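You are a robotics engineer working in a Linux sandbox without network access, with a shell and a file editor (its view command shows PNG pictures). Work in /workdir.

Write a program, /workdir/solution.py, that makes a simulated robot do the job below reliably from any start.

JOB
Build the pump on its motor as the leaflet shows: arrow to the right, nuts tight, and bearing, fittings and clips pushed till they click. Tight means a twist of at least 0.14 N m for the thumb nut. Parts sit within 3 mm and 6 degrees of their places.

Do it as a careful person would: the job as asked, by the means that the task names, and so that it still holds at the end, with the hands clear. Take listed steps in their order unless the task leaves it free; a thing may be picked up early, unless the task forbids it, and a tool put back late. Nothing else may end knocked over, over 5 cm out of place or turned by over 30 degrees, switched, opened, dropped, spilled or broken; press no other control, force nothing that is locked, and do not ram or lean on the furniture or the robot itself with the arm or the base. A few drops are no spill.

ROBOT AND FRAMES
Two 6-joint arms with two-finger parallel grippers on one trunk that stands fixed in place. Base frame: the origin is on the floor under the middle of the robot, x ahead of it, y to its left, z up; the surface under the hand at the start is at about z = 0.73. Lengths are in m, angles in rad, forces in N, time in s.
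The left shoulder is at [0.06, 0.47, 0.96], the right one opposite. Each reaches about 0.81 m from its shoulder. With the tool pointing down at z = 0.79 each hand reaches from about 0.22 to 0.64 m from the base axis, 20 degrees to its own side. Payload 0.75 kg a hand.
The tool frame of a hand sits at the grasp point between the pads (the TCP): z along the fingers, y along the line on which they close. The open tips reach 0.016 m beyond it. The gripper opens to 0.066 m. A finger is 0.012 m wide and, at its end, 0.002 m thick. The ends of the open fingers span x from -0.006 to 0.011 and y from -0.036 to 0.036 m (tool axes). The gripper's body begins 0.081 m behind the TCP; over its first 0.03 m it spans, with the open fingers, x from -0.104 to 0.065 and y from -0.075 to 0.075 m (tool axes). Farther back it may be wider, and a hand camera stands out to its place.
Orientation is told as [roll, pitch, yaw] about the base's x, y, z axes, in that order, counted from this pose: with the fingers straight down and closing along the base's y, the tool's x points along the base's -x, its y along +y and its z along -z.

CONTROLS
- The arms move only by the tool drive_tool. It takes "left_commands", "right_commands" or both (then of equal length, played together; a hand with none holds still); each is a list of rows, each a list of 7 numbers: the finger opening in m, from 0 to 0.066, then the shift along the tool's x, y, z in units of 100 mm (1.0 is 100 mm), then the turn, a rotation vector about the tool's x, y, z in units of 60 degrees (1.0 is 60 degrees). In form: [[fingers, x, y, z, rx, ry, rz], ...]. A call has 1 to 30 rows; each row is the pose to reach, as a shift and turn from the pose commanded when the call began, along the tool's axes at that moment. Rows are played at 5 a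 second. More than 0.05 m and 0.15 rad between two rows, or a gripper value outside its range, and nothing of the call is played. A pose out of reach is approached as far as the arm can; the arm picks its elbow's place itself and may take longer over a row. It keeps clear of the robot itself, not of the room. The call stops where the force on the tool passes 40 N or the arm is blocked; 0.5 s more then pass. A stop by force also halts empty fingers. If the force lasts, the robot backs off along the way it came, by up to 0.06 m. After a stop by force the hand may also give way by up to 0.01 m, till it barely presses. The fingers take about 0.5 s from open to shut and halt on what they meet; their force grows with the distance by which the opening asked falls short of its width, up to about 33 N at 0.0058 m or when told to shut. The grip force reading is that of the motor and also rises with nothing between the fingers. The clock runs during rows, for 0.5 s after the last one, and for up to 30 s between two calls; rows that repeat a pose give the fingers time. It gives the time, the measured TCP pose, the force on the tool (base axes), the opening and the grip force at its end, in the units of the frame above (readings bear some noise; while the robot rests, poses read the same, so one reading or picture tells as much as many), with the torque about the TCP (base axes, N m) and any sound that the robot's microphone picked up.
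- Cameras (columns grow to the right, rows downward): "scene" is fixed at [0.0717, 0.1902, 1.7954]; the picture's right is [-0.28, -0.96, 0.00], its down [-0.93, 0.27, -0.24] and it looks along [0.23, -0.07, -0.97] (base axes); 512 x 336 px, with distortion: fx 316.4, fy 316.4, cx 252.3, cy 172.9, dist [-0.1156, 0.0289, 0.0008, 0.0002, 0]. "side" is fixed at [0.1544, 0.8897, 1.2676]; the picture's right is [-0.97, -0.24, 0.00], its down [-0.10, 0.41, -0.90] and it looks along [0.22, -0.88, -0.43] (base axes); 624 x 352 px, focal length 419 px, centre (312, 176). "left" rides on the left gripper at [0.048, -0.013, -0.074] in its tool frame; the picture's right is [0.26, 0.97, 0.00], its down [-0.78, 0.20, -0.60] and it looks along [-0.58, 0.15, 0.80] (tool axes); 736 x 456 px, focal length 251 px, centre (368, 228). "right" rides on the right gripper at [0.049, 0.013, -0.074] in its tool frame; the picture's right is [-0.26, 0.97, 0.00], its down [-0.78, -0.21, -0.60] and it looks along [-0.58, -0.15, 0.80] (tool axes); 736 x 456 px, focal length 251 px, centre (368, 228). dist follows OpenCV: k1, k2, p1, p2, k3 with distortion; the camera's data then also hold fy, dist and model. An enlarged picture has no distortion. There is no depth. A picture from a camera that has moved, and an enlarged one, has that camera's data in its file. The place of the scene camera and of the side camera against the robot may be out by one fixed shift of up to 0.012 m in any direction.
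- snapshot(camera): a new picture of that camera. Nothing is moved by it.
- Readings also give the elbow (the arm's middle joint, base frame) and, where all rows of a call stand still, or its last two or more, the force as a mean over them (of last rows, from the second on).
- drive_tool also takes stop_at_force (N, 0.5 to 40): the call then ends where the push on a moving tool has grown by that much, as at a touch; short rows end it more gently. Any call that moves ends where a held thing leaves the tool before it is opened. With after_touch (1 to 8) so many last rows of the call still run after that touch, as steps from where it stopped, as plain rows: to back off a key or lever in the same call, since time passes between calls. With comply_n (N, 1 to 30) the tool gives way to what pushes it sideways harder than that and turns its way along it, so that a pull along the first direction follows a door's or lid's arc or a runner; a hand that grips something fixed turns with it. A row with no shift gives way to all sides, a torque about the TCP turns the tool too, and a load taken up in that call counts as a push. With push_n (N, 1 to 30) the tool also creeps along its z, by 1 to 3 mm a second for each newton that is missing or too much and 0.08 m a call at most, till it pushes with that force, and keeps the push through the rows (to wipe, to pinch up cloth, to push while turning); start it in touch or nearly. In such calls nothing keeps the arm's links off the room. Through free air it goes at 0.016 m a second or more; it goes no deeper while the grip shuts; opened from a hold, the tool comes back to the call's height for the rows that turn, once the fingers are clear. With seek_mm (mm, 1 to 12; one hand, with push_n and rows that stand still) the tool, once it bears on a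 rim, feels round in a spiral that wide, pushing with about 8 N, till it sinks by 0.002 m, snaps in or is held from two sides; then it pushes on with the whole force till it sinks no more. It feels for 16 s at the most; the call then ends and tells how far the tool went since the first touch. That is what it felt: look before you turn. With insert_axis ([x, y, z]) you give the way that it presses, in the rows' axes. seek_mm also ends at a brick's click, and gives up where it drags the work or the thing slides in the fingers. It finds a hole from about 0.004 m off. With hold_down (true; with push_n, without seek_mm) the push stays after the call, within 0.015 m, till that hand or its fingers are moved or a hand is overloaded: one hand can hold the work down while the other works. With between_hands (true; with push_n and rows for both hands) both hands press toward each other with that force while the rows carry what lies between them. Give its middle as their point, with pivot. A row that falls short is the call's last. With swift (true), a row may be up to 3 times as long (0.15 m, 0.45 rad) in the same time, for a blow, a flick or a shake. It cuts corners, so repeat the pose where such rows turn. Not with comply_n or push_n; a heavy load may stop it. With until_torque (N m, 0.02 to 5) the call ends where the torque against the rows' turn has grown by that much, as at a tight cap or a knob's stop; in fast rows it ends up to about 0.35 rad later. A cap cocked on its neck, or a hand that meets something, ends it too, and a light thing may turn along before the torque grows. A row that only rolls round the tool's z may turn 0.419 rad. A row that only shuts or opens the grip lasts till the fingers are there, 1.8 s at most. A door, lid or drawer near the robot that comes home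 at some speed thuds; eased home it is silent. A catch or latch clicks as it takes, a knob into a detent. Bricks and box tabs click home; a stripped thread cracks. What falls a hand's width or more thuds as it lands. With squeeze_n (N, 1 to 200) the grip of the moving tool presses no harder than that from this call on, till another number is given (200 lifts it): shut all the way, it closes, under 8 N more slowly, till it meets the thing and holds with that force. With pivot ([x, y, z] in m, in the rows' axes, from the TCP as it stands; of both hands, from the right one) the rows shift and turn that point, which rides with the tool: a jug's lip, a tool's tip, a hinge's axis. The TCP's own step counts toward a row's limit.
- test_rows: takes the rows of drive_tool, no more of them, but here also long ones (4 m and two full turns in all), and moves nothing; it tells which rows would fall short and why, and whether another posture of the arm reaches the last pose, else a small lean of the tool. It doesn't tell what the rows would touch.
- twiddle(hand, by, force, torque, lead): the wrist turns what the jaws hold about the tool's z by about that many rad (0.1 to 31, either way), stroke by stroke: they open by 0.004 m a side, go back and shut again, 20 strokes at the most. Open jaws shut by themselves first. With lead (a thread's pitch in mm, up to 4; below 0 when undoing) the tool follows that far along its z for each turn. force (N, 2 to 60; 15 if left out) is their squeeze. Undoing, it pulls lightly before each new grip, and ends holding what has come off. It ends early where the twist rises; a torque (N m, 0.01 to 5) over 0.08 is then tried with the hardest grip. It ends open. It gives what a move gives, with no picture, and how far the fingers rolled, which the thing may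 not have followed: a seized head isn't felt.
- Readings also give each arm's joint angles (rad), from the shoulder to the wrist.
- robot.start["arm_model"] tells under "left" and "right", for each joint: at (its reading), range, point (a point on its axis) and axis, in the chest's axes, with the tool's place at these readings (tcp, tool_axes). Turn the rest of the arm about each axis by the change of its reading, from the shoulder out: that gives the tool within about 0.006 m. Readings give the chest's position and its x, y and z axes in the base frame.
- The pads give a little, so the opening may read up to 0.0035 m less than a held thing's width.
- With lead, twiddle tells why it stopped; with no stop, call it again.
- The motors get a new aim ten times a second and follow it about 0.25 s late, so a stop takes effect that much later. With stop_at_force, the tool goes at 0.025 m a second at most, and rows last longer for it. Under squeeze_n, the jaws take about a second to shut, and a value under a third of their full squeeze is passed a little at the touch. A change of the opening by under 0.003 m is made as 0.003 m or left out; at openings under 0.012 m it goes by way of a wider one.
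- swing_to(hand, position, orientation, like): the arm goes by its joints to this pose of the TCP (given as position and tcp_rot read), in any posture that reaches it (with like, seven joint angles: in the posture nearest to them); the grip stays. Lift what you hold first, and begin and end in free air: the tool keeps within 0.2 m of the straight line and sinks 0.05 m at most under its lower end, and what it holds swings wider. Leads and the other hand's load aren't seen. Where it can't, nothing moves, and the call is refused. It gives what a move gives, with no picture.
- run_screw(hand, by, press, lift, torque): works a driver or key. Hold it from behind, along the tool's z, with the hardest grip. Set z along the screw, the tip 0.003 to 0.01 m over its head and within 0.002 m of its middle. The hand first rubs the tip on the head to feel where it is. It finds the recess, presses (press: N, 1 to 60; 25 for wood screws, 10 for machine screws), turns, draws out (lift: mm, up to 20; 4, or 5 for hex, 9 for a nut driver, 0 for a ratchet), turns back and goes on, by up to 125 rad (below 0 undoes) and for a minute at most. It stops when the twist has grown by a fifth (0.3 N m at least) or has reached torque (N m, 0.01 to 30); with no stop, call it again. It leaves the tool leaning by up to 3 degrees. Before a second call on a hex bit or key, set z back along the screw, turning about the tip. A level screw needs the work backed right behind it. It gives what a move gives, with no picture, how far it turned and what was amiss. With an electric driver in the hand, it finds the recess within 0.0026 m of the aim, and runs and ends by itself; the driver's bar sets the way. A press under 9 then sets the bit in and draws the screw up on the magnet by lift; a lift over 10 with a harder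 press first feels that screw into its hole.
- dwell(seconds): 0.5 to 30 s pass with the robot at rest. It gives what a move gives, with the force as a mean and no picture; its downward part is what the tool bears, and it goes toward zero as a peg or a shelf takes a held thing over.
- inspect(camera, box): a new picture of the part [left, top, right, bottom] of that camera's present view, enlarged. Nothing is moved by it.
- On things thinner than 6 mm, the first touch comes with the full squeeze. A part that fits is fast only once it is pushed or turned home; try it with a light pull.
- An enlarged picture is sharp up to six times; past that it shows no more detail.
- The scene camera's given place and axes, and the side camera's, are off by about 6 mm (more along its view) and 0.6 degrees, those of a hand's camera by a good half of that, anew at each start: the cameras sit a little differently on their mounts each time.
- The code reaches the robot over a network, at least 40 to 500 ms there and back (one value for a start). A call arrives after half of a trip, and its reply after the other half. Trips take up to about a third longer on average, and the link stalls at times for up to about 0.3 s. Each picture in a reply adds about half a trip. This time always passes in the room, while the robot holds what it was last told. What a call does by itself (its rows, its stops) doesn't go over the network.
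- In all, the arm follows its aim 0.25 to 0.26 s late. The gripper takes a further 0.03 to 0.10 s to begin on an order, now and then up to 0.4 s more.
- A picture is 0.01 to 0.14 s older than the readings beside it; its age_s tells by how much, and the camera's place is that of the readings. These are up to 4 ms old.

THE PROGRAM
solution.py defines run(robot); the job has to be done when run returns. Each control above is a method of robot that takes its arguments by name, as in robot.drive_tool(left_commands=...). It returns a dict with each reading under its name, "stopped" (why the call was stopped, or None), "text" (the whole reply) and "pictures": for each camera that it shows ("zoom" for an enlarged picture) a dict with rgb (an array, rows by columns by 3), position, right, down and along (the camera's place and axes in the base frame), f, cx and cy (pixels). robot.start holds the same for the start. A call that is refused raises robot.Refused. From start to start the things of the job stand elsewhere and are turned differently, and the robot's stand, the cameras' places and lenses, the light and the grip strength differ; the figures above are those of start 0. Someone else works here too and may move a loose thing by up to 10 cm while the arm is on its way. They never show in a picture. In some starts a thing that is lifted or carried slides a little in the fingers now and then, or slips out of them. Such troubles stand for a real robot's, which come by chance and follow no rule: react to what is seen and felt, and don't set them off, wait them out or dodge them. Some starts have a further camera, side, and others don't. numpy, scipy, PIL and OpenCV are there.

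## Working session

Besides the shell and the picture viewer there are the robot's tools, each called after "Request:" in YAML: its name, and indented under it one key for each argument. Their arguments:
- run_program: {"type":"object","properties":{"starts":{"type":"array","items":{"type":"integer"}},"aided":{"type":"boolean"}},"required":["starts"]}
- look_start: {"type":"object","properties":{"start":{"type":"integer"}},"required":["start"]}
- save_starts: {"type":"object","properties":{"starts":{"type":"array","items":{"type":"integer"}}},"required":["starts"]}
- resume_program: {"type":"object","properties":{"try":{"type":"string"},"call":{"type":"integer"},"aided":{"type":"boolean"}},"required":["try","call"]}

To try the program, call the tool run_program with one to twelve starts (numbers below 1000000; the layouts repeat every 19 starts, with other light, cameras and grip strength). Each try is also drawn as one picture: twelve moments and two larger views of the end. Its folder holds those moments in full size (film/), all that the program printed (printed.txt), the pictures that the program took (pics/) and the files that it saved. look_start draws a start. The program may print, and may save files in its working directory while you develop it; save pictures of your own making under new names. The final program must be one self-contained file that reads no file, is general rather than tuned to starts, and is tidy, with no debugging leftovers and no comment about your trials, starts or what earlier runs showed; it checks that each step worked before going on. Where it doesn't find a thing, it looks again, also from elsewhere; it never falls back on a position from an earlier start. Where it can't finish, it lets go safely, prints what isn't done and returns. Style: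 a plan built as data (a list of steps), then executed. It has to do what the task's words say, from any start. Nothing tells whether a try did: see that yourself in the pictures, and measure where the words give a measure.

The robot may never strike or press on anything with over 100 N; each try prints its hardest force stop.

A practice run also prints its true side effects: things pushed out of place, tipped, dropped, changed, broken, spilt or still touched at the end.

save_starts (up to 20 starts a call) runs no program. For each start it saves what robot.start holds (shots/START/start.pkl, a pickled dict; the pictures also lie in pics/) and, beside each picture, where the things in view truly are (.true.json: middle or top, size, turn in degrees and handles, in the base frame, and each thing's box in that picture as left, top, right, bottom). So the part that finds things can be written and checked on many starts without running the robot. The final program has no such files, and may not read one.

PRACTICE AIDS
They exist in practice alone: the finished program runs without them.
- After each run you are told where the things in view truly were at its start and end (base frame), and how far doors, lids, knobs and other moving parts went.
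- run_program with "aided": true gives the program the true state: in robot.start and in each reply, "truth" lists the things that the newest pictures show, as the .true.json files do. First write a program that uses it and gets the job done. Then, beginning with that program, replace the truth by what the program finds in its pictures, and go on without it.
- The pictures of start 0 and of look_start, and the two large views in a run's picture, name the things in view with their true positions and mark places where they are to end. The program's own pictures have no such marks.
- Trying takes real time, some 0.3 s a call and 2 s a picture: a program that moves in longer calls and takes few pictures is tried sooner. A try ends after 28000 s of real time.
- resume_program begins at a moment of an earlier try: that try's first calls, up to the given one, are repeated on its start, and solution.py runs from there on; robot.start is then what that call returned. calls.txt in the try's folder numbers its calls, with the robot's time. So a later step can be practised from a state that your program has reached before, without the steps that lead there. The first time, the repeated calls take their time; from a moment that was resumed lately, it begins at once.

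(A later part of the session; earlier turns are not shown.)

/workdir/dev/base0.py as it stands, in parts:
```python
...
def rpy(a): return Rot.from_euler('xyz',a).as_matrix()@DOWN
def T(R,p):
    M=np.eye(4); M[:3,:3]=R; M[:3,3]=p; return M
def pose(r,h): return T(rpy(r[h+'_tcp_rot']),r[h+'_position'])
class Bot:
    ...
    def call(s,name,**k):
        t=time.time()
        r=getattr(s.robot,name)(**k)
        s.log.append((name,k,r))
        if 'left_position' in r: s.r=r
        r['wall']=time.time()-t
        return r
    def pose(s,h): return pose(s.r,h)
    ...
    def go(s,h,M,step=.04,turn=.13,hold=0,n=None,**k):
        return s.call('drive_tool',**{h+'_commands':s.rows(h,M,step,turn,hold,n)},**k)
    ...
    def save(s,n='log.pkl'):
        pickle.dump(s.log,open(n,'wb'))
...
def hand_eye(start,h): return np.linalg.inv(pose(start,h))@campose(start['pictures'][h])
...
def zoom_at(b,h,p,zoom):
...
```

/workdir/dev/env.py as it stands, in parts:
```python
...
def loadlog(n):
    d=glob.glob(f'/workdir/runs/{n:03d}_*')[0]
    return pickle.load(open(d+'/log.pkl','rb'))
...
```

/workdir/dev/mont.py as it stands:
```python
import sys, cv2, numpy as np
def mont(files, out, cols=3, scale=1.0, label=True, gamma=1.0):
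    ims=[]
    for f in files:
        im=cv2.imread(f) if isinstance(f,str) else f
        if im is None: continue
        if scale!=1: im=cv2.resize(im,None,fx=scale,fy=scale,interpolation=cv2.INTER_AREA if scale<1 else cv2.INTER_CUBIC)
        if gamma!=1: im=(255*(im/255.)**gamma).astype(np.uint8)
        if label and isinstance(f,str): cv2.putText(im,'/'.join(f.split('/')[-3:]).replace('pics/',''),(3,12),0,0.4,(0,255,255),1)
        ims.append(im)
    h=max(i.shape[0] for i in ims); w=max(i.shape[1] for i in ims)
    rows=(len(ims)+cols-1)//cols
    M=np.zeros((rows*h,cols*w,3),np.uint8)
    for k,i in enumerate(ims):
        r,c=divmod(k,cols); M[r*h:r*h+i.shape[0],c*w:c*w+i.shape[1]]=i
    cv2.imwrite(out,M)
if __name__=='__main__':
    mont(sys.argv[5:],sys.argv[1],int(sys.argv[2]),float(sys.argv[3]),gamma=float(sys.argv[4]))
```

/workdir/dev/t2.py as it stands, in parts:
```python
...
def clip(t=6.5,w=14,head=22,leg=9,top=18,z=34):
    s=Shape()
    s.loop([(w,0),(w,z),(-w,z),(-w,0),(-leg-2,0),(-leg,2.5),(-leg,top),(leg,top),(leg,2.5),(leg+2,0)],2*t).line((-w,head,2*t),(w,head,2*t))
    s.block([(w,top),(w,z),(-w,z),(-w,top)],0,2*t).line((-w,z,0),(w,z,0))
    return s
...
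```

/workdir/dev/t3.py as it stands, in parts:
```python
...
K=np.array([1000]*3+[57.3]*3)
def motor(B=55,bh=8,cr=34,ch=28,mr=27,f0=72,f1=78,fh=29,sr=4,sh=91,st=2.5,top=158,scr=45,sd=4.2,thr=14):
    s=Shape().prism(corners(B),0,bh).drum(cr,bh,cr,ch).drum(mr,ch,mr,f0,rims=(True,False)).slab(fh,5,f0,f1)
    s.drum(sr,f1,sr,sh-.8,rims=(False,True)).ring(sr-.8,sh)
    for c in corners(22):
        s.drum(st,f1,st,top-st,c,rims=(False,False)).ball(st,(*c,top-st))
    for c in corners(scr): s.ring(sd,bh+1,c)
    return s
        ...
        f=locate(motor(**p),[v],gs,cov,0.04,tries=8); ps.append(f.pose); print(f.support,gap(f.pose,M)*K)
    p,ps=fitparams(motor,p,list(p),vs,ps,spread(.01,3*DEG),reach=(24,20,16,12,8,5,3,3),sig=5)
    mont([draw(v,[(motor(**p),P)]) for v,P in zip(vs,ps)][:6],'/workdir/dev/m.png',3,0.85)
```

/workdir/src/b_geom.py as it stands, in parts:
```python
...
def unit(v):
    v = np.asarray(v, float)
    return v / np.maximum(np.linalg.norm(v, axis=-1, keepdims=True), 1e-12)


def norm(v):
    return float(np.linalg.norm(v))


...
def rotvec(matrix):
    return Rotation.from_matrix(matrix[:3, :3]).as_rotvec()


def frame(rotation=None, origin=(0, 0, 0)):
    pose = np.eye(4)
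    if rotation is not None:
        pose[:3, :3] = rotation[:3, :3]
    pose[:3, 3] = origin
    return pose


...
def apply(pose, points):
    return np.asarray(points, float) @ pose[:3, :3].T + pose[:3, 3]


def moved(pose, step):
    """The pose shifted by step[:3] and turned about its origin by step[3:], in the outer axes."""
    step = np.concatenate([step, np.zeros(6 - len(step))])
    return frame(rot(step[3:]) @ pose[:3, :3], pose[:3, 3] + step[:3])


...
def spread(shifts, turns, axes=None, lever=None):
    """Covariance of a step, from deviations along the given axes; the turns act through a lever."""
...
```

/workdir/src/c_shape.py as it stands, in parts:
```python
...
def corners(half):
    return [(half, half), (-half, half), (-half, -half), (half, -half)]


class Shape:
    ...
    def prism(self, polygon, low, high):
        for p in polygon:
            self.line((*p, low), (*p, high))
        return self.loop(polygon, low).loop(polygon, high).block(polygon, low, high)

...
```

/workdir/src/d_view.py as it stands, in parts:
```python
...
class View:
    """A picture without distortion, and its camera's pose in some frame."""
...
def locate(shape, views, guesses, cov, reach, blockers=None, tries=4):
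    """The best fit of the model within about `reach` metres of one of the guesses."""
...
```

View /workdir/dev/m.png

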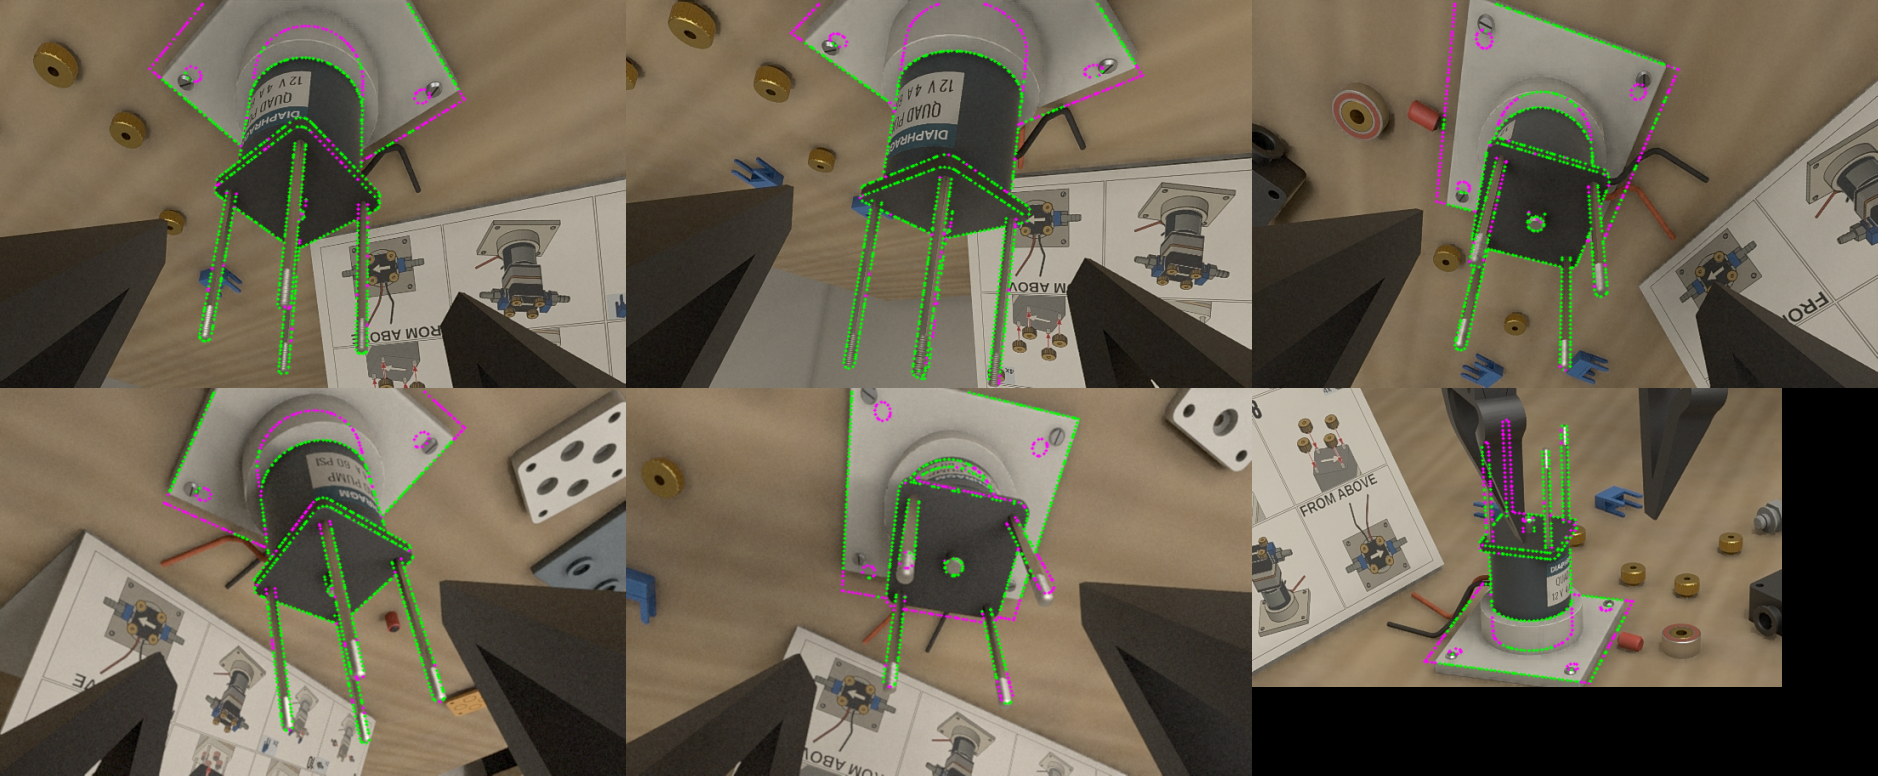

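```bash
cd /workdir/dev; sed -i 's/p=dict(B=55.*/p=dict(B=60,bh=8,cr=37,ch=31,mr=29.7,f0=84,f1=89,sr=4,sh=100,st=2.4,top=166,scr=50,sd=4.3)/; s/reach=(24,20,16,12,8,5,3,3),sig=5/reach=(12,10,8,8,8,5,5,5,3,3,3),sig=3/' t3.py; python3 t3.py
```

```text
[0.452 0.001 0.744] [0.125 0.807 0.483] 0.5688769876058714
0.5831979219289177 [ 6.342 -4.802 -3.291 -3.043  0.91   2.785]
0.5624906665942317 [11.821  5.719 -3.554 -2.627  1.075  3.253]
0.5560266223258149 [  6.36  -10.101  -1.857  -2.338   0.722   1.859]
0.5563333045933463 [ 7.917  0.327 -8.933 -0.117 -1.492  2.215]
0.5527168725973342 [ 5.472  3.403 -9.762  0.29  -0.352  3.337]
0.510196217928655 [ 6.991  7.847 -1.899 -2.098 -1.256 -0.157]
0.597189851572623 [-1.95   0.536  4.79  -0.142  0.078  0.199]
B=61.83(0.04), bh=0.65(0.10), cr=37.99(0.02), ch=24.58(0.10), mr=29.53(0.03), f0=77.69(0.12), f1=82.69(0.12), sr=4.04(0.03), sh=93.70(0.14), st=2.24(0.01), top=159.77(0.16), scr=52.11(0.07), sd=2.65(0.07)
```

View /workdir/dev/m.png

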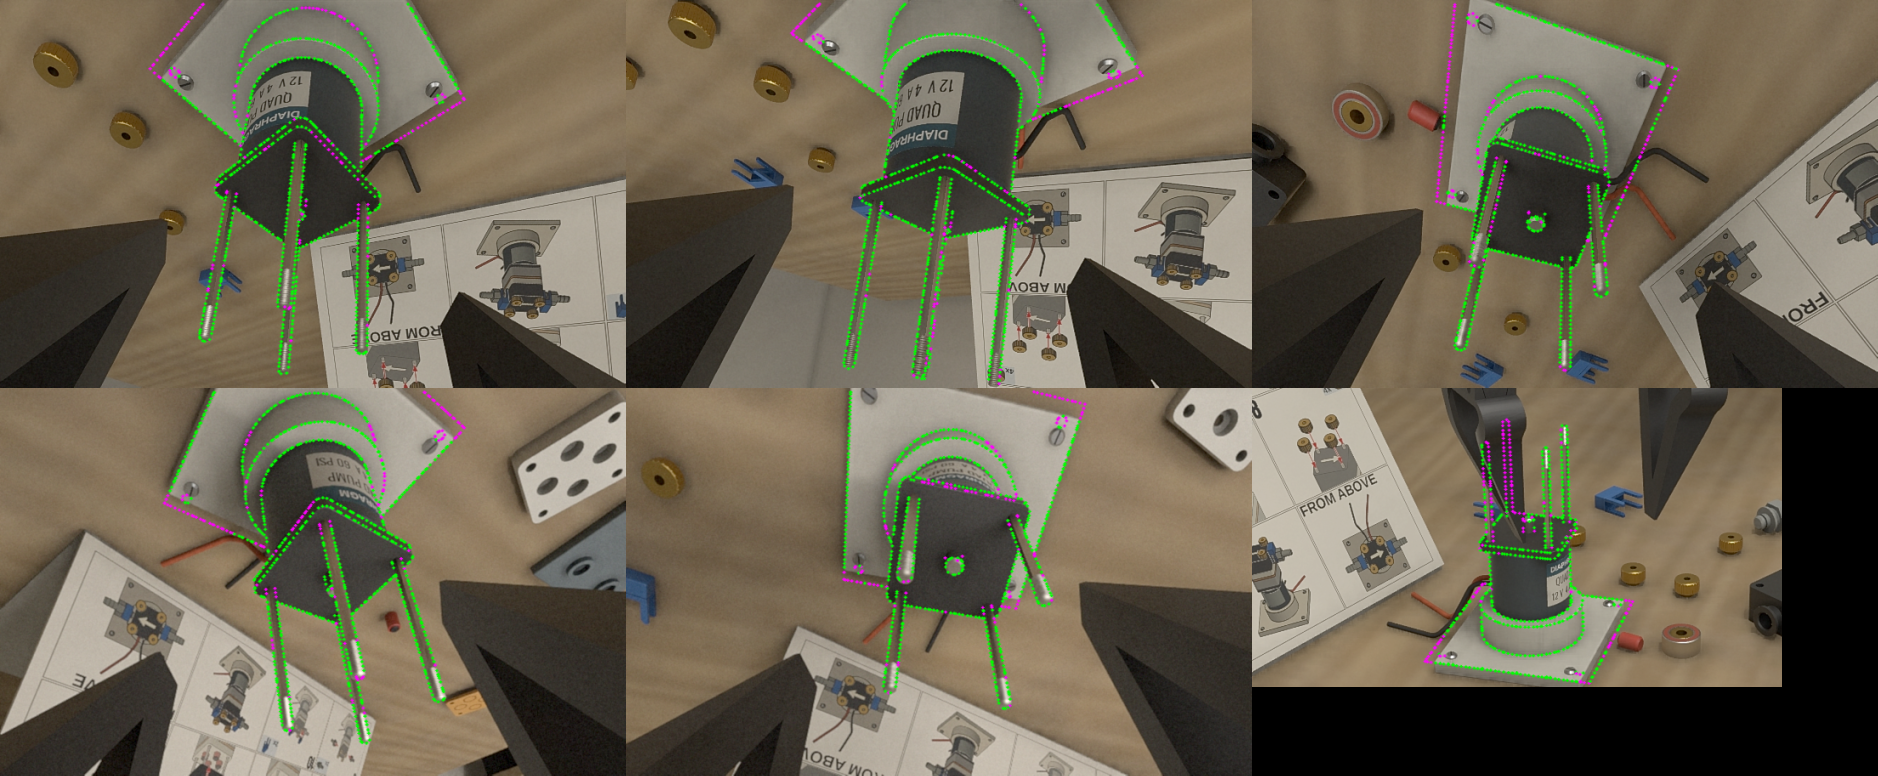

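```bash
cd /workdir/dev; python3 - <<'E'
s=open('t3.py').read()
s=s.replace("def motor(B=55,","def motor(B=55,By=62,scy=53,low=0,").replace("prism(corners(B),0,bh)","prism(np.array(corners(1.))*(B,By),low,bh)").replace("for c in corners(scr)","for c in np.array(corners(1.))*(scr,scy)")
s=s.replace("p=dict(B=60,bh=8,cr=37,ch=31,mr=29.7,f0=84,f1=89,sr=4,sh=100,st=2.4,top=166,scr=50,sd=4.3)","p=dict(B=55,By=62,low=0,bh=8,cr=38,ch=32,mr=29.7,f0=85,f1=90,sr=4,sh=101,st=2.4,top=167,scr=46,scy=53,sd=4.3)").replace("p,list(p),","p,[k for k in p if k!='bh'],")
open('t3.py','w').write(s)
E
python3 t3.py
```

```text
[ 0.454 -0.001  0.738] [-0.516  0.43   0.292] 0.775011698134411
0.7360189014443923 [ 3.841 -2.74   0.971 -2.255  1.446  2.746]
0.7442185640829435 [10.508  7.298  0.747 -1.894  1.291  3.448]
0.747278656571586 [ 3.769 -8.777  2.342 -1.961  1.116  2.016]
0.7161526120253507 [ 7.129  3.353 -5.246  0.538 -1.616  2.308]
0.7403448393078769 [ 4.3    6.711 -6.291  1.298 -0.468  3.513]
0.6719880163534174 [ 8.172 -0.88  -3.505  0.17  -0.494 -0.106]
0.7748518347427369 [-0.311  0.141  0.823 -0.015  0.013  0.004]
B=54.84(0.03), By=61.84(0.04), low=7.43(0.08), cr=37.96(0.02), ch=32.00(0.06), mr=29.51(0.02), f0=85.11(0.09), f1=90.11(0.09), sr=4.04(0.03), sh=101.11(0.12), st=2.25(0.01), top=167.19(0.14), scr=44.99(0.04), scy=52.02(0.04), sd=4.54(0.03)
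```

View /workdir/dev/m.png

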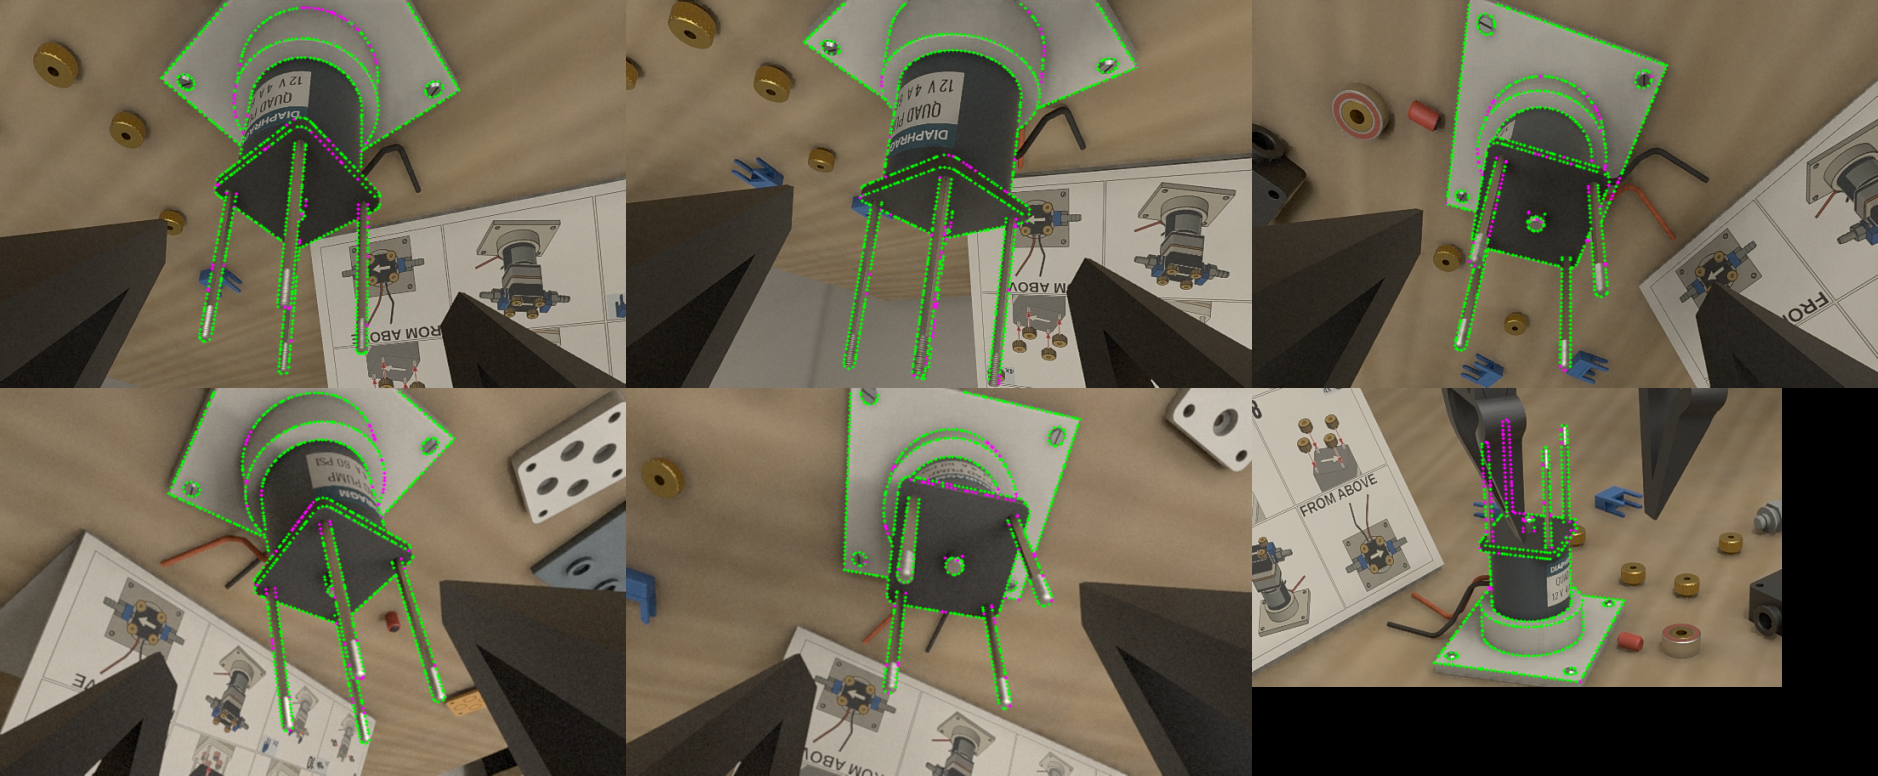

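```bash
cd /workdir/dev; cat > t4.py <<'E'
from env import *
from t3 import motor
M=motor(B=55,By=62,low=0,bh=8,cr=38,ch=32,mr=29.5,f0=85,f1=90,sr=4,sh=101,st=2.3,top=167.2,scr=45,scy=52,sd=4.5)
out={}; ims=[]
for s in range(19):
    st=pickle.load(open(f'/workdir/shots/{s}/start.pkl','rb'))
    best=None
    for cam in('side','scene'):
        p=dict(st['pictures'][cam]); im=p['rgb']
        if 'dist' in p: im=cv2.undistort(im,np.array([[p['f'],0,p['cx']],[0,p['fy'],p['cy']],[0,0,1]]),p['dist'])
        k=3; p.update(rgb=cv2.resize(im,None,fx=k,fy=k,interpolation=cv2.INTER_CUBIC),f=p['f']*k,cx=p['cx']*k,cy=p['cy']*k)
        v=View(p)
        f=locate(M,[v],[frame(rot(Z*a*DEG),(.45,y,.73)) for a in range(-24,25,8) for y in(-.16,0,.16,.28)],spread((.1,.1,.003),(.005,.005,.1)),0.10,tries=6)
        if best is None or f.merit>best[0].merit: best=(f,v)
    f,v=best; p=f.pose[:3,3]; out[s]=f.pose
    th=json.load(open(f'/workdir/shots/{s}/pics/000_scene.true.json'))['things']
    d=lambda p,sg: np.hypot(p[0]-.06,p[1]-sg*.47)
    print(s,p,round(rotvec(f.pose)[2]/DEG,1),round(f.support,2),'dL %.3f dR %.3f'%(d(p,1),d(p,-1)),' '.join(f"{t['name'].split()[-1][:3]}:{d(t['centre'],1)*100:.0f}/{d(t['centre'],-1)*100:.0f}" for t in th))
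pickle.dump(out,open('motors.pkl','wb'))
E
python3 t4.py
```

```text
0 [ 0.464 -0.005  0.733] 0.2 0.57 dL 0.623 dR 0.616 hou:25/81 dia:56/102 pla:45/69 car:36/66 car:36/70 car:58/79 car:58/57 cov:59/44 bea:56/54 nut:65/48 nut:71/40 nut:76/51 nut:68/50 fit:49/85 cli:84/56 fit:76/34
1 [ 0.409 -0.095  0.738] 0.2 0.68 dL 0.665 dR 0.512 hou:58/63 dia:51/74 pla:58/82 car:47/69 car:66/63 car:61/73 car:58/47 cov:50/55 bea:40/57 nut:77/41 nut:68/33 nut:82/54 nut:86/46 fit:45/84 cli:94/52 fit:84/30
2 [0.446 0.145 0.732] -0.3 0.68 dL 0.505 dR 0.727 hou:52/88 dia:61/85 pla:44/65 car:30/80 car:39/79 car:58/103 car:59/92 cov:84/43 bea:42/88 nut:53/56 nut:49/56 nut:67/62 nut:61/55 fit:35/106 cli:70/68 fit:66/44
3 [0.412 0.009 0.728] 0.4 0.65 dL 0.580 dR 0.594 hou:46/57 dia:20/90 pla:34/69 car:32/82 car:57/87 car:50/74 car:54/95 cov:92/35 bea:47/66 nut:60/44 nut:64/40 nut:70/52 nut:85/48 fit:28/87 cli:79/52 fit:77/39
4 [0.502 0.008 0.731] 0.0 0.65 dL 0.639 dR 0.651 hou:65/45 dia:69/81 pla:30/81 car:45/64 car:49/74 car:50/70 car:49/91 cov:56/55 bea:56/62 nut:77/61 nut:84/46 nut:71/54 nut:80/64 fit:33/94 cli:82/55 fit:75/46
5 [ 0.453 -0.058  0.729] -0.5 0.64 dL 0.658 dR 0.569 hou:24/88 dia:50/57 pla:64/81 car:43/91 car:55/75 car:38/74 car:37/96 cov:66/72 bea:42/63 nut:64/41 nut:82/28 nut:67/44 nut:68/38 fit:38/89 cli:79/40 fit:86/36
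6 [ 0.456 -0.058  0.732] -0.2 0.67 dL 0.660 dR 0.571 hou:65/45 dia:51/59 pla:55/72 car:66/90 car:66/80 car:73/69 car:47/55 cov:93/54 bea:37/67 nut:77/37 nut:74/43 nut:83/55 nut:84/50 fit:34/89 cli:88/48 fit:86/30
7 [ 0.419 -0.103  0.731] 0.8 0.58 dL 0.676 dR 0.514 hou:56/67 dia:84/54 pla:72/67 car:53/59 car:68/40 car:35/66 car:52/83 cov:99/23 bea:47/56 nut:71/31 nut:82/27 nut:72/35 nut:82/45 fit:31/72 cli:74/42 fit:85/31
8 [0.421 0.091 0.737] -0.2 0.68 dL 0.523 dR 0.667 hou:51/81 dia:55/102 pla:43/115 car:31/70 car:38/72 car:43/56 car:42/75 cov:68/63 bea:40/66 nut:51/50 nut:52/55 nut:62/67 nut:61/59 fit:38/104 cli:65/46 fit:76/43
9 [0.412 0.095 0.731] -0.1 0.58 dL 0.515 dR 0.666 hou:41/59 dia:17/93 pla:38/109 car:34/70 car:46/100 car:61/86 cov:48/86 bea:42/80 nut:61/62 nut:58/48 nut:55/56 nut:68/46 fit:39/96 cli:71/63 fit:72/38 cli:80/42
10 [ 0.409 -0.107  0.73 ] 0.7 0.67 dL 0.674 dR 0.503 hou:64/40 dia:50/50 pla:38/64 car:57/51 car:43/71 car:35/77 car:59/62 cov:96/19 bea:51/60 nut:77/35 nut:73/40 nut:81/54 nut:77/30 fit:45/92 cli:86/31 fit:92/28
11 [ 0.404 -0.105  0.736] 0.2 0.7 dL 0.670 dR 0.502 hou:84/50 dia:26/78 pla:57/78 car:40/84 car:31/71 car:56/43 car:62/68 cov:71/63 bea:53/55 nut:73/36 nut:78/36 nut:63/45 nut:91/47 fit:43/91 cli:87/38 fit:88/22
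12 [0.45  0.153 0.732] 0.2 0.67 dL 0.503 dR 0.735 hou:44/66 dia:59/109 pla:31/112 car:34/87 car:45/87 car:41/73 car:62/75 cov:64/67 bea:33/76 nut:57/48 nut:45/58 nut:54/59 nut:69/55 fit:39/112 cli:63/53 fit:64/45
13 [ 0.461 -0.044  0.731] 0.1 0.67 dL 0.652 dR 0.585 hou:59/98 dia:31/75 pla:49/54 car:40/64 car:60/71 car:27/84 car:76/56 cov:89/47 bea:61/47 nut:60/41 nut:66/35 nut:68/45 nut:77/41 fit:42/95 cli:80/53 fit:84/29
14 [0.417 0.201 0.727] 0.1 0.7 dL 0.447 dR 0.760 hou:30/80 dia:42/104 pla:21/107 car:36/83 car:19/86 car:36/74 car:42/67 cov:67/70 bea:17/97 nut:41/63 nut:51/50 nut:49/66 nut:54/68 fit:33/113 cli:59/63 fit:68/48
15 [ 0.499 -0.195  0.73 ] -0.9 0.69 dL 0.797 dR 0.518 hou:65/44 dia:105/60 pla:67/90 car:58/54 car:80/57 car:69/53 car:41/68 cov:108/34 bea:57/49 nut:79/37 nut:90/28 nut:95/58 nut:96/50 fit:46/78 cli:95/45 fit:92/36
16 [ 0.412 -0.084  0.736] 0.1 0.6 dL 0.656 dR 0.523 hou:69/34 dia:73/64 pla:54/70 car:53/48 car:48/59 car:55/50 car:63/56 cov:86/49 bea:39/61 nut:59/45 nut:74/39 nut:78/43 nut:85/38 fit:32/84 cli:93/29 fit:79/31
17 [ 0.465 -0.055  0.729] 0.2 0.57 dL 0.664 dR 0.580 hou:81/61 dia:27/84 pla:63/74 car:47/82 car:52/64 car:58/70 car:61/47 cov:88/23 bea:55/67 nut:78/46 nut:77/41 nut:68/46 nut:62/50 fit:53/82 cli:86/53 fit:78/31
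18 [ 0.416 -0.093  0.733] -0.4 0.71 dL 0.667 dR 0.518 hou:24/81 dia:50/52 pla:52/90 car:38/66 car:42/82 car:46/82 car:76/47 cov:73/66 bea:52/56 nut:83/39 nut:81/45 nut:78/61 nut:78/35 fit:39/89 cli:93/44 fit:84/28
```

```bash
cd /workdir; cat > src/f_kin.py <<'E'
# ---------------------------------------------------------------- arm geometry

JOINTS = [0, 1, 3, 4, 5, 6]
FINGERS_DOWN = np.diag([-1.0, 1.0, -1.0])


class Linkage:
    """Waist, shoulder, elbow and a spherical wrist, from the robot's own account of them."""

    def __init__(self, model, chest):
        self.zero, self.limits, points, axes = (np.array(model[key], float)[JOINTS]
                                                for key in ("at", "range", "point", "axis"))
        self.points, self.axes = points + chest, unit(axes)
        tool_axes = Rotation.from_matrix(np.transpose(model["tool_axes"])).as_matrix()
        self.tool = frame(tool_axes, np.add(model["tcp"], chest))
        straight_wrist = self.zero * (1, 1, 1, 0, 0, 0)
        self.tool, self.points, self.axes = self.forward(straight_wrist)
        self.zero = straight_wrist
        self.shoulder = self.points[1]
        self.upper, self.fore = self.points[2] - self.shoulder, self.points[4] - self.points[2]
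        self.length = norm(self.upper) + norm(self.fore)
        self.wrist_in_tool = apply(inv(self.tool), self.points[4])

    def forward(self, angles):
        """The tool's pose, and a point and the direction of each joint's axis."""
        chain, points, axes = np.eye(4), [], []
        for point, axis, angle in zip(self.points, self.axes, angles - self.zero):
            points.append(apply(chain, point))
            axes.append(chain[:3, :3] @ axis)
            spin = rot(axis * angle)
            chain = chain @ frame(spin, point - spin @ point)
        return chain @ self.tool, np.array(points), np.array(axes)

    def jacobian(self, angles):
        tool, points, axes = self.forward(angles)
        return np.hstack([np.cross(axes, tool[:3, 3] - points), axes]).T

    def slack(self, pose):
        """How much farther the wrist could go from the shoulder."""
        return self.length - norm(apply(pose, self.wrist_in_tool) - self.shoulder)

    def solve(self, pose):
        """Joint angles for the pose with the elbow up, or None where it is out of reach."""
        def about(axis, a, b):
            return np.arctan2(axis @ np.cross(a, b), a @ b - (a @ axis) * (b @ axis))
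        reach = apply(pose, self.wrist_in_tool) - self.shoulder
        cosine = (reach @ reach - self.upper @ self.upper - self.fore @ self.fore) / (
            2 * norm(self.upper) * norm(self.fore))
        if abs(cosine) >= 1:
            return None
        waist_axis, pitch_axis, elbow_axis, roll_axis, bend_axis, spin_axis = self.axes
        elbow = np.arccos(cosine) - about(elbow_axis, self.upper, self.fore)
        waist = about(waist_axis, self.upper + self.fore, reach)
        pitch = about(pitch_axis, self.upper + rot(elbow_axis * elbow) @ self.fore, rot(-waist_axis * waist) @ reach)
        arm = rot(waist_axis * waist) @ rot(pitch_axis * pitch) @ rot(elbow_axis * elbow)
        basis = np.column_stack([roll_axis, bend_axis, np.cross(roll_axis, bend_axis)])
        rest = basis.T @ arm.T @ pose[:3, :3] @ self.tool[:3, :3].T @ basis
        wrist = (np.arctan2(rest[1, 0], -rest[2, 0]), np.arccos(np.clip(rest[0, 0], -1, 1)),
                 np.arctan2(rest[0, 1], rest[0, 2]) * np.sign(spin_axis @ roll_axis))
        return self.zero + (waist, pitch, elbow, *wrist)
E
cat > solution.py <<'E'
import sys,os
sys.path.insert(0,'/workdir/dev')
import base0 as B
from env import *
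def run(robot):
    b=B.Bot(robot); st=robot.start
    s=int(os.getcwd().split('start')[-1]); M=pickle.load(open('/workdir/dev/motors.pkl','rb'))[s%19]
    m=np.array([M[0,3],M[1,3],0.82]); rng=np.random.default_rng(s)
    b.go('left',B.T(B.rpy([0,0,0]),[0.32,0.35,1.0])); b.go('right',B.T(B.rpy([0,0,0]),[0.32,-0.35,1.0]))
    for h,sg in(('left',1),('right',-1)):
        L=Linkage(st['arm_model'][h],st['chest position']); E=B.hand_eye(st,h)
        n=0
        while n<22:
            yaw=-sg*0.8+rng.uniform(-1.3,1.3); R=rot(Z*yaw)@rot(Y*rng.uniform(-.8,.3))@rot(X*rng.uniform(-.3,.3))@FINGERS_DOWN
            ray=R@E[:3,:3]@unit([rng.uniform(-.4,.4),rng.uniform(-.55,-.3),1.])
            P=frame(R,m-ray*rng.uniform(.19,.34)-R@E[:3,3]); q=L.solve(P)
            if q is None or L.slack(P)<.012 or q[4]<.3 or P[2,3]<.94 or P[0,3]>.55 or P[0,3]<.25 or np.any(np.abs(q)>2.6): continue
            n+=1; b.go(h,P); b.call('dwell',seconds=1.0); B.zoom_at(b,h,m,1.8)
        R=rot(Z*-sg*1.0)@rot(Y*-.4)@FINGERS_DOWN; P=frame(R,m+[-.05,sg*.05,.125]); b.go(h,P)
        b.call('dwell',seconds=2.0); B.zoom_at(b,h,m,1.8)
        for ax in range(3):
            for d in(1,1,1,1,-1,-1,-1,-1,-1,-1,1,1):
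                row=[.066,0,0,0,0,0,0]; row[1+ax]=d*0.01
                b.call('drive_tool',**{h+'_commands':[row]*3}); B.zoom_at(b,h,m,1.8)
        b.go(h,B.T(B.rpy([0,0,0]),[0.32,sg*0.35,1.0]))
    b.save()
E
python3 - <<'E'
import sys; sys.path.insert(0,'/workdir/dev')
from env import *
import base0 as B
L=loadlog(5); st=L[0][2]
for h in HANDS:
    K=Linkage(st['arm_model'][h],st['chest position'])
    for n,k,r in L:
        if n=='drive_tool' and h+'_commands' in k:
            q=np.array(r[h+'_joint angles'])[JOINTS]; P=B.pose(r,h)
            print(gap(K.forward(q)[0],P)*1000,(K.solve(P)-q)*1000, round(K.slack(P),3))
E
```

```text
[ 0.1368 -0.5746  0.7343 -1.7529 -0.7669 -0.051 ] [-0.3781  0.0614  1.897  -0.502  -0.1283 -0.1205] 0.142
[ 0.1352 -0.0421  0.4938 -1.9583 -0.7082  0.8543] [ 0.2227  0.887  -0.5575 -8.1542  1.4263  7.5343] 0.223
[ 0.1436  0.0817 -0.4058  2.2363  1.8088  0.5205] [ 0.1333 -3.3477  5.0267  0.6071 -4.3832 -0.9967] 0.031
[ 0.3111 -0.089  -0.4439  0.6464  0.2049  0.9978] [ 0.0705 -1.6824  0.2952  0.4953  0.8849 -1.0092] 0.212
[ 0.2562 -0.1355  0.4319  0.6617 -1.1157 -0.3358] [ 0.5354  0.7611  0.5856  0.2217 -0.0154  0.1132] 0.188
[-0.0727  0.167   0.7338  2.359  -0.1314 -0.4865] [ 0.1154  1.4713 -0.3353 -1.8608  0.704   0.3461] 0.145
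[-0.4956  0.1719  0.3612  0.7276 -0.5156  0.6676] [ -0.8781  10.6266 -19.9965  -0.1313  10.2743  -0.6703] 0.0
[ 0.15   -0.4745  0.5889 -0.5662 -1.2971 -0.5693] [ 0.8392  1.3613  0.5685  1.1886 -1.1814 -0.0498] 0.214
```

Request:
run_program:
  starts: [0,3]

```text
start 0: the program ran to its end; ended at 380 s after 286 calls; force stops 0; side effects: none; picture: runs/006_start0/film.png
truly, at the start (base frame, m): bearing housing middle [0.259, 0.318, 0.741], turned -129.0 degrees; pump diaphragm middle [0.614, 0.382, 0.735], turned 68.0 degrees; valve plate middle [0.376, 0.145, 0.736], turned -18.0 degrees; valve cartridge middle [0.248, 0.166, 0.739], turned -177.0 degrees; valve cartridge middle [0.295, 0.192, 0.739], turned 119.0 degrees; valve cartridge middle [0.541, 0.153, 0.739], turned 93.0 degrees; valve cartridge middle [0.386, -0.007, 0.736], turned -105.0 degrees; pump cover middle [0.27, -0.081, 0.745], turned -123.0 degrees; drive bearing middle [0.349, -0.015, 0.737], turned 174.0 degrees; thumb nut middle [0.363, -0.102, 0.737], turned 104.0 degrees; thumb nut middle [0.344, -0.186, 0.737], turned 27.0 degrees; thumb nut middle [0.477, -0.168, 0.737], turned -171.0 degrees; thumb nut middle [0.41, -0.11, 0.737], turned 145.0 degrees; port fitting middle [0.505, 0.257, 0.742], turned 76.0 degrees; port clip middle [0.561, -0.21, 0.737], turned 168.0 degrees; port fitting middle [0.311, -0.244, 0.742], turned 54.0 degrees
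truly, at the end (base frame, m): bearing housing middle [0.259, 0.318, 0.741], turned -129.0 degrees; pump diaphragm middle [0.614, 0.382, 0.735], turned 68.0 degrees; valve plate middle [0.376, 0.145, 0.736], turned -18.0 degrees; valve cartridge middle [0.248, 0.166, 0.739], turned -177.0 degrees; valve cartridge middle [0.295, 0.192, 0.739], turned 119.0 degrees; valve cartridge middle [0.541, 0.153, 0.739], turned 93.0 degrees; valve cartridge middle [0.386, -0.007, 0.736], turned -105.0 degrees; pump cover middle [0.27, -0.081, 0.745], turned -123.0 degrees; drive bearing middle [0.349, -0.015, 0.737], turned 174.0 degrees; thumb nut middle [0.363, -0.102, 0.737], turned 104.0 degrees; thumb nut middle [0.344, -0.186, 0.737], turned 27.0 degrees; thumb nut middle [0.477, -0.168, 0.737], turned -171.0 degrees; thumb nut middle [0.41, -0.11, 0.737], turned 145.0 degrees; port fitting middle [0.505, 0.257, 0.742], turned 76.0 degrees; port clip middle [0.561, -0.21, 0.737], turned 168.0 degrees; port fitting middle [0.311, -0.244, 0.742], turned 54.0 degrees

start 3: the program ran to its end; ended at 403 s after 286 calls; force stops 0; side effects: none; picture: runs/006_start3/film.png
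truly, at the start (base frame, m): bearing housing middle [0.276, 0.059, 0.741], turned -29.0 degrees; pump diaphragm middle [0.246, 0.406, 0.735], turned 89.0 degrees; valve plate middle [0.252, 0.193, 0.736], turned 110.0 degrees; valve cartridge middle [0.328, 0.303, 0.736], turned -1.0 degrees; valve cartridge middle [0.575, 0.226, 0.739], turned 130.0 degrees; valve cartridge middle [0.454, 0.161, 0.739], turned -148.0 degrees; valve cartridge middle [0.579, 0.324, 0.739], turned 105.0 degrees; pump cover middle [0.401, -0.389, 0.745], turned 2.0 degrees; drive bearing middle [0.365, 0.119, 0.737], turned -46.0 degrees; thumb nut middle [0.274, -0.086, 0.737], turned 96.0 degrees; thumb nut middle [0.281, -0.135, 0.737], turned -159.0 degrees; thumb nut middle [0.439, -0.119, 0.737], turned 174.0 degrees; thumb nut middle [0.491, -0.264, 0.737], turned -3.0 degrees; port fitting middle [0.315, 0.363, 0.742], turned 71.0 degrees; port clip middle [0.499, -0.183, 0.737], turned -5.0 degrees; port fitting middle [0.37, -0.232, 0.742], turned 82.0 degrees
truly, at the end (base frame, m): bearing housing middle [0.276, 0.059, 0.741], turned -29.0 degrees; pump diaphragm middle [0.246, 0.406, 0.735], turned 89.0 degrees; valve plate middle [0.252, 0.193, 0.736], turned 110.0 degrees; valve cartridge middle [0.328, 0.303, 0.736], turned -1.0 degrees; valve cartridge middle [0.575, 0.226, 0.739], turned 130.0 degrees; valve cartridge middle [0.454, 0.161, 0.739], turned -148.0 degrees; valve cartridge middle [0.579, 0.324, 0.739], turned 105.0 degrees; pump cover middle [0.401, -0.389, 0.745], turned 2.0 degrees; drive bearing middle [0.365, 0.119, 0.737], turned -46.0 degrees; thumb nut middle [0.274, -0.086, 0.737], turned 96.0 degrees; thumb nut middle [0.281, -0.135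, 0.737], turned -159.0 degrees; thumb nut middle [0.439, -0.119, 0.737], turned 174.0 degrees; thumb nut middle [0.491, -0.264, 0.737], turned -3.0 degrees; port fitting middle [0.315, 0.363, 0.742], turned 71.0 degrees; port clip middle [0.499, -0.183, 0.737], turned -5.0 degrees; port fitting middle [0.37, -0.232, 0.742], turned 82.0 degrees
```

```bash
cd /workdir/dev; cat > t5.py <<'E'
from env import *
import base0 as B
from t3 import motor
M=motor(B=55,By=62,low=0,bh=8,cr=38,ch=32,mr=29.5,f0=85,f1=90,sr=4,sh=101,st=2.3,top=167.2,scr=45,scy=52,sd=4.5)
for s in (0,3):
    L=pickle.load(open(f'/workdir/runs/006_start{s}/log.pkl','rb')); Mp=frame(None,pickle.load(open('motors.pkl','rb'))[s][:3,3]); Mp[2,3]=.73
    data=[]; last=None; t0=time.time()
    for n,k,r in L:
        if 'left_position' in r: last=r; lastk=k; lastn=n
        if n=='inspect':
            v=View(r['pictures']['zoom']); h=k['camera']
            cov=spread(0.008,3*DEG,lever=Mp[:3,3]-v.pose[:3,3])
            gs=[moved(Mp,[0,0,0,*r]) for r in np.vstack([np.zeros(3),np.eye(3)*.05,-np.eye(3)*.05])]
            f=locate(M,[v],gs,cov,0.04,tries=6)
            data.append(dict(h=h,n=lastn,k=lastk,read=B.pose(last,h),q=np.array(last[h+'_joint angles'])[JOINTS],cam=v.pose,cam_in_m=inv(f.pose)@v.pose,support=f.support,force=last[h+'_wrist_force'],mean=last.get(h+'_mean force')))
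    print(time.time()-t0,np.round([d['support'] for d in data],2))
    st=L[0][2]; st={k:v for k,v in st.items()}
    pickle.dump((st,Mp,data),open(f'cal{s}.pkl','wb'))
E
python3 t5.py
cat > t6.py <<'E'
from env import *
import base0 as B
from scipy.optimize import least_squares
K6=np.array([1000]*3+[57.3]*3)
for s in(0,3):
    st,Mp,data=pickle.load(open(f'cal{s}.pkl','rb'))
    for h in HANDS:
        Lk=Linkage(st['arm_model'][h],st['chest position']); E=B.hand_eye(st,h)
        D=[d for d in data if d['h']==h][:23]; D=[d for d in D if d['support']>.5]
        print(s,h,len(D))
        for d in D[:23]:
            true=Mp@d['cam_in_m']@inv(E); g=gap(true,d['read']); J=Lk.jacobian(d['q'])
            if s==0 and h=='left': print('  q',d['q'].round(2),'err',(g*K6).round(1),'dq',(np.linalg.solve(J,g)/DEG).round(1))
        def res(x):
            out=[]
            for d in D:
                F=Lk.forward(d['q'])[0]; P=d['read']@inv(F)@Lk.forward(d['q']+x[:6])[0]@moved(E,x[6:12])@inv(E)
                out.append(gap(moved(Mp,x[12:15])@d['cam_in_m']@inv(E),P)*K6*[1,1,1,3,3,3])
            return np.concatenate(out+[x[6:9]/.002,x[9:12]/.005,x[12:15]/.01])
        r=least_squares(res,np.zeros(15)); e=r.fun[:-9].reshape(-1,6)/[1,1,1,3,3,3]
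        print(' offs',r.x[:6]/DEG,'cam',r.x[6:12]*K6,'motor',r.x[12:]*1000,'rms',e.std(0))
E
python3 t6.py
```

```text
45.16273856163025 [0.62 0.77 0.79 0.77 0.75 0.79 0.75 0.81 0.72 0.8  0.73 0.8  0.75 0.75 0.72 0.8  0.75 0.66 0.73 0.76 0.79 0.79 0.71 0.71 0.69 0.69 0.69 0.68 0.7  0.67 0.7
 0.68 0.69 0.7  0.7  0.7  0.7  0.7  0.69 0.69 0.7  0.7  0.7  0.68 0.68 0.69 0.69 0.7  0.69 0.7  0.69 0.7  0.69 0.7  0.69 0.69 0.69 0.68 0.69 0.71 0.76 0.72
 0.72 0.72 0.75 0.77 0.73 0.71 0.73 0.73 0.74 0.74 0.72 0.75 0.68 0.73 0.74 0.71 0.7  0.76 0.72 0.71 0.72 0.7  0.71 0.72 0.71 0.71 0.71 0.71 0.71 0.71 0.71
 0.71 0.71 0.71 0.71 0.69 0.7  0.7  0.7  0.69 0.7  0.71 0.7  0.71 0.69 0.71 0.7  0.7  0.7  0.71 0.71 0.71 0.7  0.7  0.7  0.71]
43.15964078903198 [0.68 0.62 0.71 0.68 0.62 0.66 0.7  0.78 0.62 0.66 0.61 0.72 0.63 0.69 0.74 0.68 0.51 0.72 0.64 0.75 0.7  0.7  0.61 0.62 0.64 0.62 0.63 0.62 0.62 0.62 0.62
 0.62 0.6  0.62 0.63 0.63 0.61 0.63 0.63 0.62 0.62 0.63 0.63 0.62 0.63 0.62 0.64 0.61 0.62 0.62 0.63 0.63 0.63 0.63 0.63 0.63 0.61 0.62 0.61 0.78 0.73 0.78
 0.76 0.79 0.73 0.81 0.83 0.78 0.82 0.77 0.8  0.74 0.8  0.75 0.75 0.81 0.79 0.81 0.81 0.8  0.83 0.78 0.75 0.76 0.76 0.77 0.78 0.78 0.79 0.77 0.77 0.76 0.77
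 0.76 0.76 0.76 0.76 0.76 0.76 0.76 0.76 0.76 0.76 0.77 0.76 0.77 0.77 0.76 0.77 0.77 0.77 0.77 0.77 0.76 0.76 0.77 0.77 0.78]
0 left 23
  q [ 0.58  0.    2.06  0.38  0.58 -0.19] err [ 2.1 -7.6 -9.1  2.9 -1.1 -3.5] dq [ 1.4  2.3 -1.6 -3.   0.2 -0.9]
  q [ 0.94  0.51  1.22 -0.03  1.    0.58] err [ 4.1 -6.2 -7.6  2.8 -2.  -2.5] dq [ 0.8  2.5 -3.  -2.7  1.4 -1.4]
  q [ 1.05  0.54  1.02 -0.15  1.17  0.52] err [ 5.  -5.6 -6.9  2.6 -2.3 -2. ] dq [ 0.7  2.5 -2.9 -2.6  1.3 -1.7]
  q [ 0.58  0.32  1.51  0.58  0.99 -0.79] err [  0.7  -6.6 -11.4   2.6  -1.7  -3.2] dq [ 1.3  2.1 -1.9 -2.9  0.5 -1.1]
  q [ 1.    0.51  1.23 -0.25  1.04 -0.08] err [ 6.3 -4.6 -5.9  2.7 -2.2 -2.3] dq [ 0.5  2.2 -2.4 -2.7  0.9 -1.7]
  q [ 1.18  0.35  1.59 -0.61  0.95  1.62] err [ 7.2 -8.3 -3.3  2.5 -2.2 -2.6] dq [ 0.3  2.3 -2.3 -2.4  0.7 -2.1]
  q [ 0.96  0.53  0.99 -0.07  1.4   0.96] err [ 4.6 -5.  -6.7  2.5 -1.8 -2. ] dq [ 0.8  2.5 -2.9 -2.6  1.4 -1.4]
  q [ 1.26  0.28  1.63 -0.78  0.92  1.01] err [ 7.1 -8.1 -2.6  2.4 -2.6 -2.1] dq [ 0.2  2.1 -1.8 -2.6  0.3 -1.7]
  q [ 0.96  0.62  1.03 -0.13  1.35  1.4 ] err [ 5.2 -5.6 -6.1  2.5 -1.7 -2.3] dq [ 0.8  2.8 -3.5 -2.6  1.7 -1.6]
  q [ 1.17  0.51  1.1  -0.43  1.35  0.92] err [ 6.3 -4.8 -3.8  2.5 -2.1 -1.9] dq [ 0.5  2.2 -2.4 -2.5  1.  -1.9]
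  q [ 0.99  0.51  1.21 -0.28  1.24  0.92] err [ 5.5 -4.9 -5.3  2.6 -1.8 -2.4] dq [ 0.7  2.2 -2.2 -2.6  0.9 -1.6]
  q [ 0.97  0.48  1.31 -0.14  0.92  0.69] err [ 4.5 -6.6 -7.3  2.8 -2.  -2.5] dq [ 0.8  2.4 -2.7 -2.6  1.2 -1.5]
  q [ 1.31  0.46  1.23 -0.58  1.52  1.7 ] err [ 8.1 -5.6 -2.   2.2 -1.9 -1.9] dq [ 0.1  2.  -2.  -2.5  0.5 -2.1]
  q [ 0.8   0.42  1.44  0.35  0.92 -1.06] err [  3.2  -5.  -10.4   2.5  -1.9  -3.1] dq [ 0.8  2.3 -2.4 -2.8  0.9 -1.4]
  q [ 1.08  0.33  1.64 -0.7   0.9   0.95] err [ 6.7 -7.5 -3.   2.8 -2.2 -2.2] dq [ 0.5  2.3 -2.1 -2.8  0.8 -1.3]
  q [ 1.29  0.21  1.67 -0.73  1.02  1.44] err [ 7.7 -7.8 -1.9  2.3 -2.4 -2.2] dq [ 0.   2.1 -1.7 -2.4  0.2 -1.9]
  q [ 0.39  0.4   1.43  0.83  1.42 -1.68] err [ -1.4  -6.1 -11.5   2.2  -1.6  -2.8] dq [ 1.6  1.5 -1.5 -2.8 -0.1 -0.8]
  q [ 0.97  0.35  1.41 -0.15  1.09 -0.61] err [ 6.7 -3.1 -6.1  2.6 -2.1 -2.5] dq [ 0.5  1.9 -1.7 -2.8  0.6 -1.5]
  q [ 0.96  0.23  1.73 -0.43  0.75  0.53] err [ 6.1 -6.3 -5.7  2.9 -2.  -2.6] dq [ 0.6  2.2 -1.7 -2.9  0.5 -1.3]
  q [ 0.78  0.68  0.67  0.05  1.62 -0.37] err [ 4.4 -3.8 -6.3  2.9 -1.4 -1.6] dq [ 1.   3.4 -5.1 -3.   2.8 -1.1]
  q [ 0.99  0.6   1.06 -0.21  1.17  0.4 ] err [ 5.2 -4.9 -6.1  2.7 -2.  -2.1] dq [ 0.7  2.5 -2.9 -2.6  1.4 -1.6]
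  q [ 0.49  0.53  1.07  0.58  1.38 -1.29] err [  1.6  -5.6 -11.6   2.6  -1.6  -2.4] dq [ 1.3  2.  -2.2 -2.9  0.6 -0.9]
  q [ 0.86  0.45  1.36  0.07  0.93 -0.18] err [ 3.8 -5.3 -8.6  2.8 -2.  -2.7] dq [ 0.9  2.2 -2.3 -3.   1.  -1.1]
 offs [ 0.8744 -0.0425  0.0636 -2.5966  0.7923 -1.4183] cam [ 1.3103 -0.5693  3.292  -0.1561  0.1282  0.0035] motor [-6.8234  6.7118  3.3515] rms [0.2818 0.2438 0.4108 0.0729 0.0655 0.0853]
0 right 23
 offs [ 0.356  -0.0446  0.2633 -1.1658  0.2175  3.9288] cam [-0.3676  0.4653 -0.679  -0.011   0.3745 -0.0097] motor [-6.722   4.1492  0.9862] rms [0.1937 0.2199 0.3217 0.0761 0.066  0.0921]
3 left 23
 offs [ 0.0457  0.0137 -0.0575 -0.4897  0.9329 -1.7895] cam [-2.0906 -0.9072  4.9208  0.1903  0.1141  0.0251] motor [-4.4835 -8.0236  2.3261] rms [0.4202 0.3357 0.4831 0.0899 0.0922 0.0964]
3 right 23
 offs [-0.8961 -0.1594 -0.2573  3.3475 -0.59    5.5838] cam [-3.9996  0.1928  0.5753 -0.5792 -0.2084 -0.0214] motor [-0.1618 -5.2906  3.2081] rms [0.3144 0.4252 0.5057 0.096  0.0794 0.0906]
```

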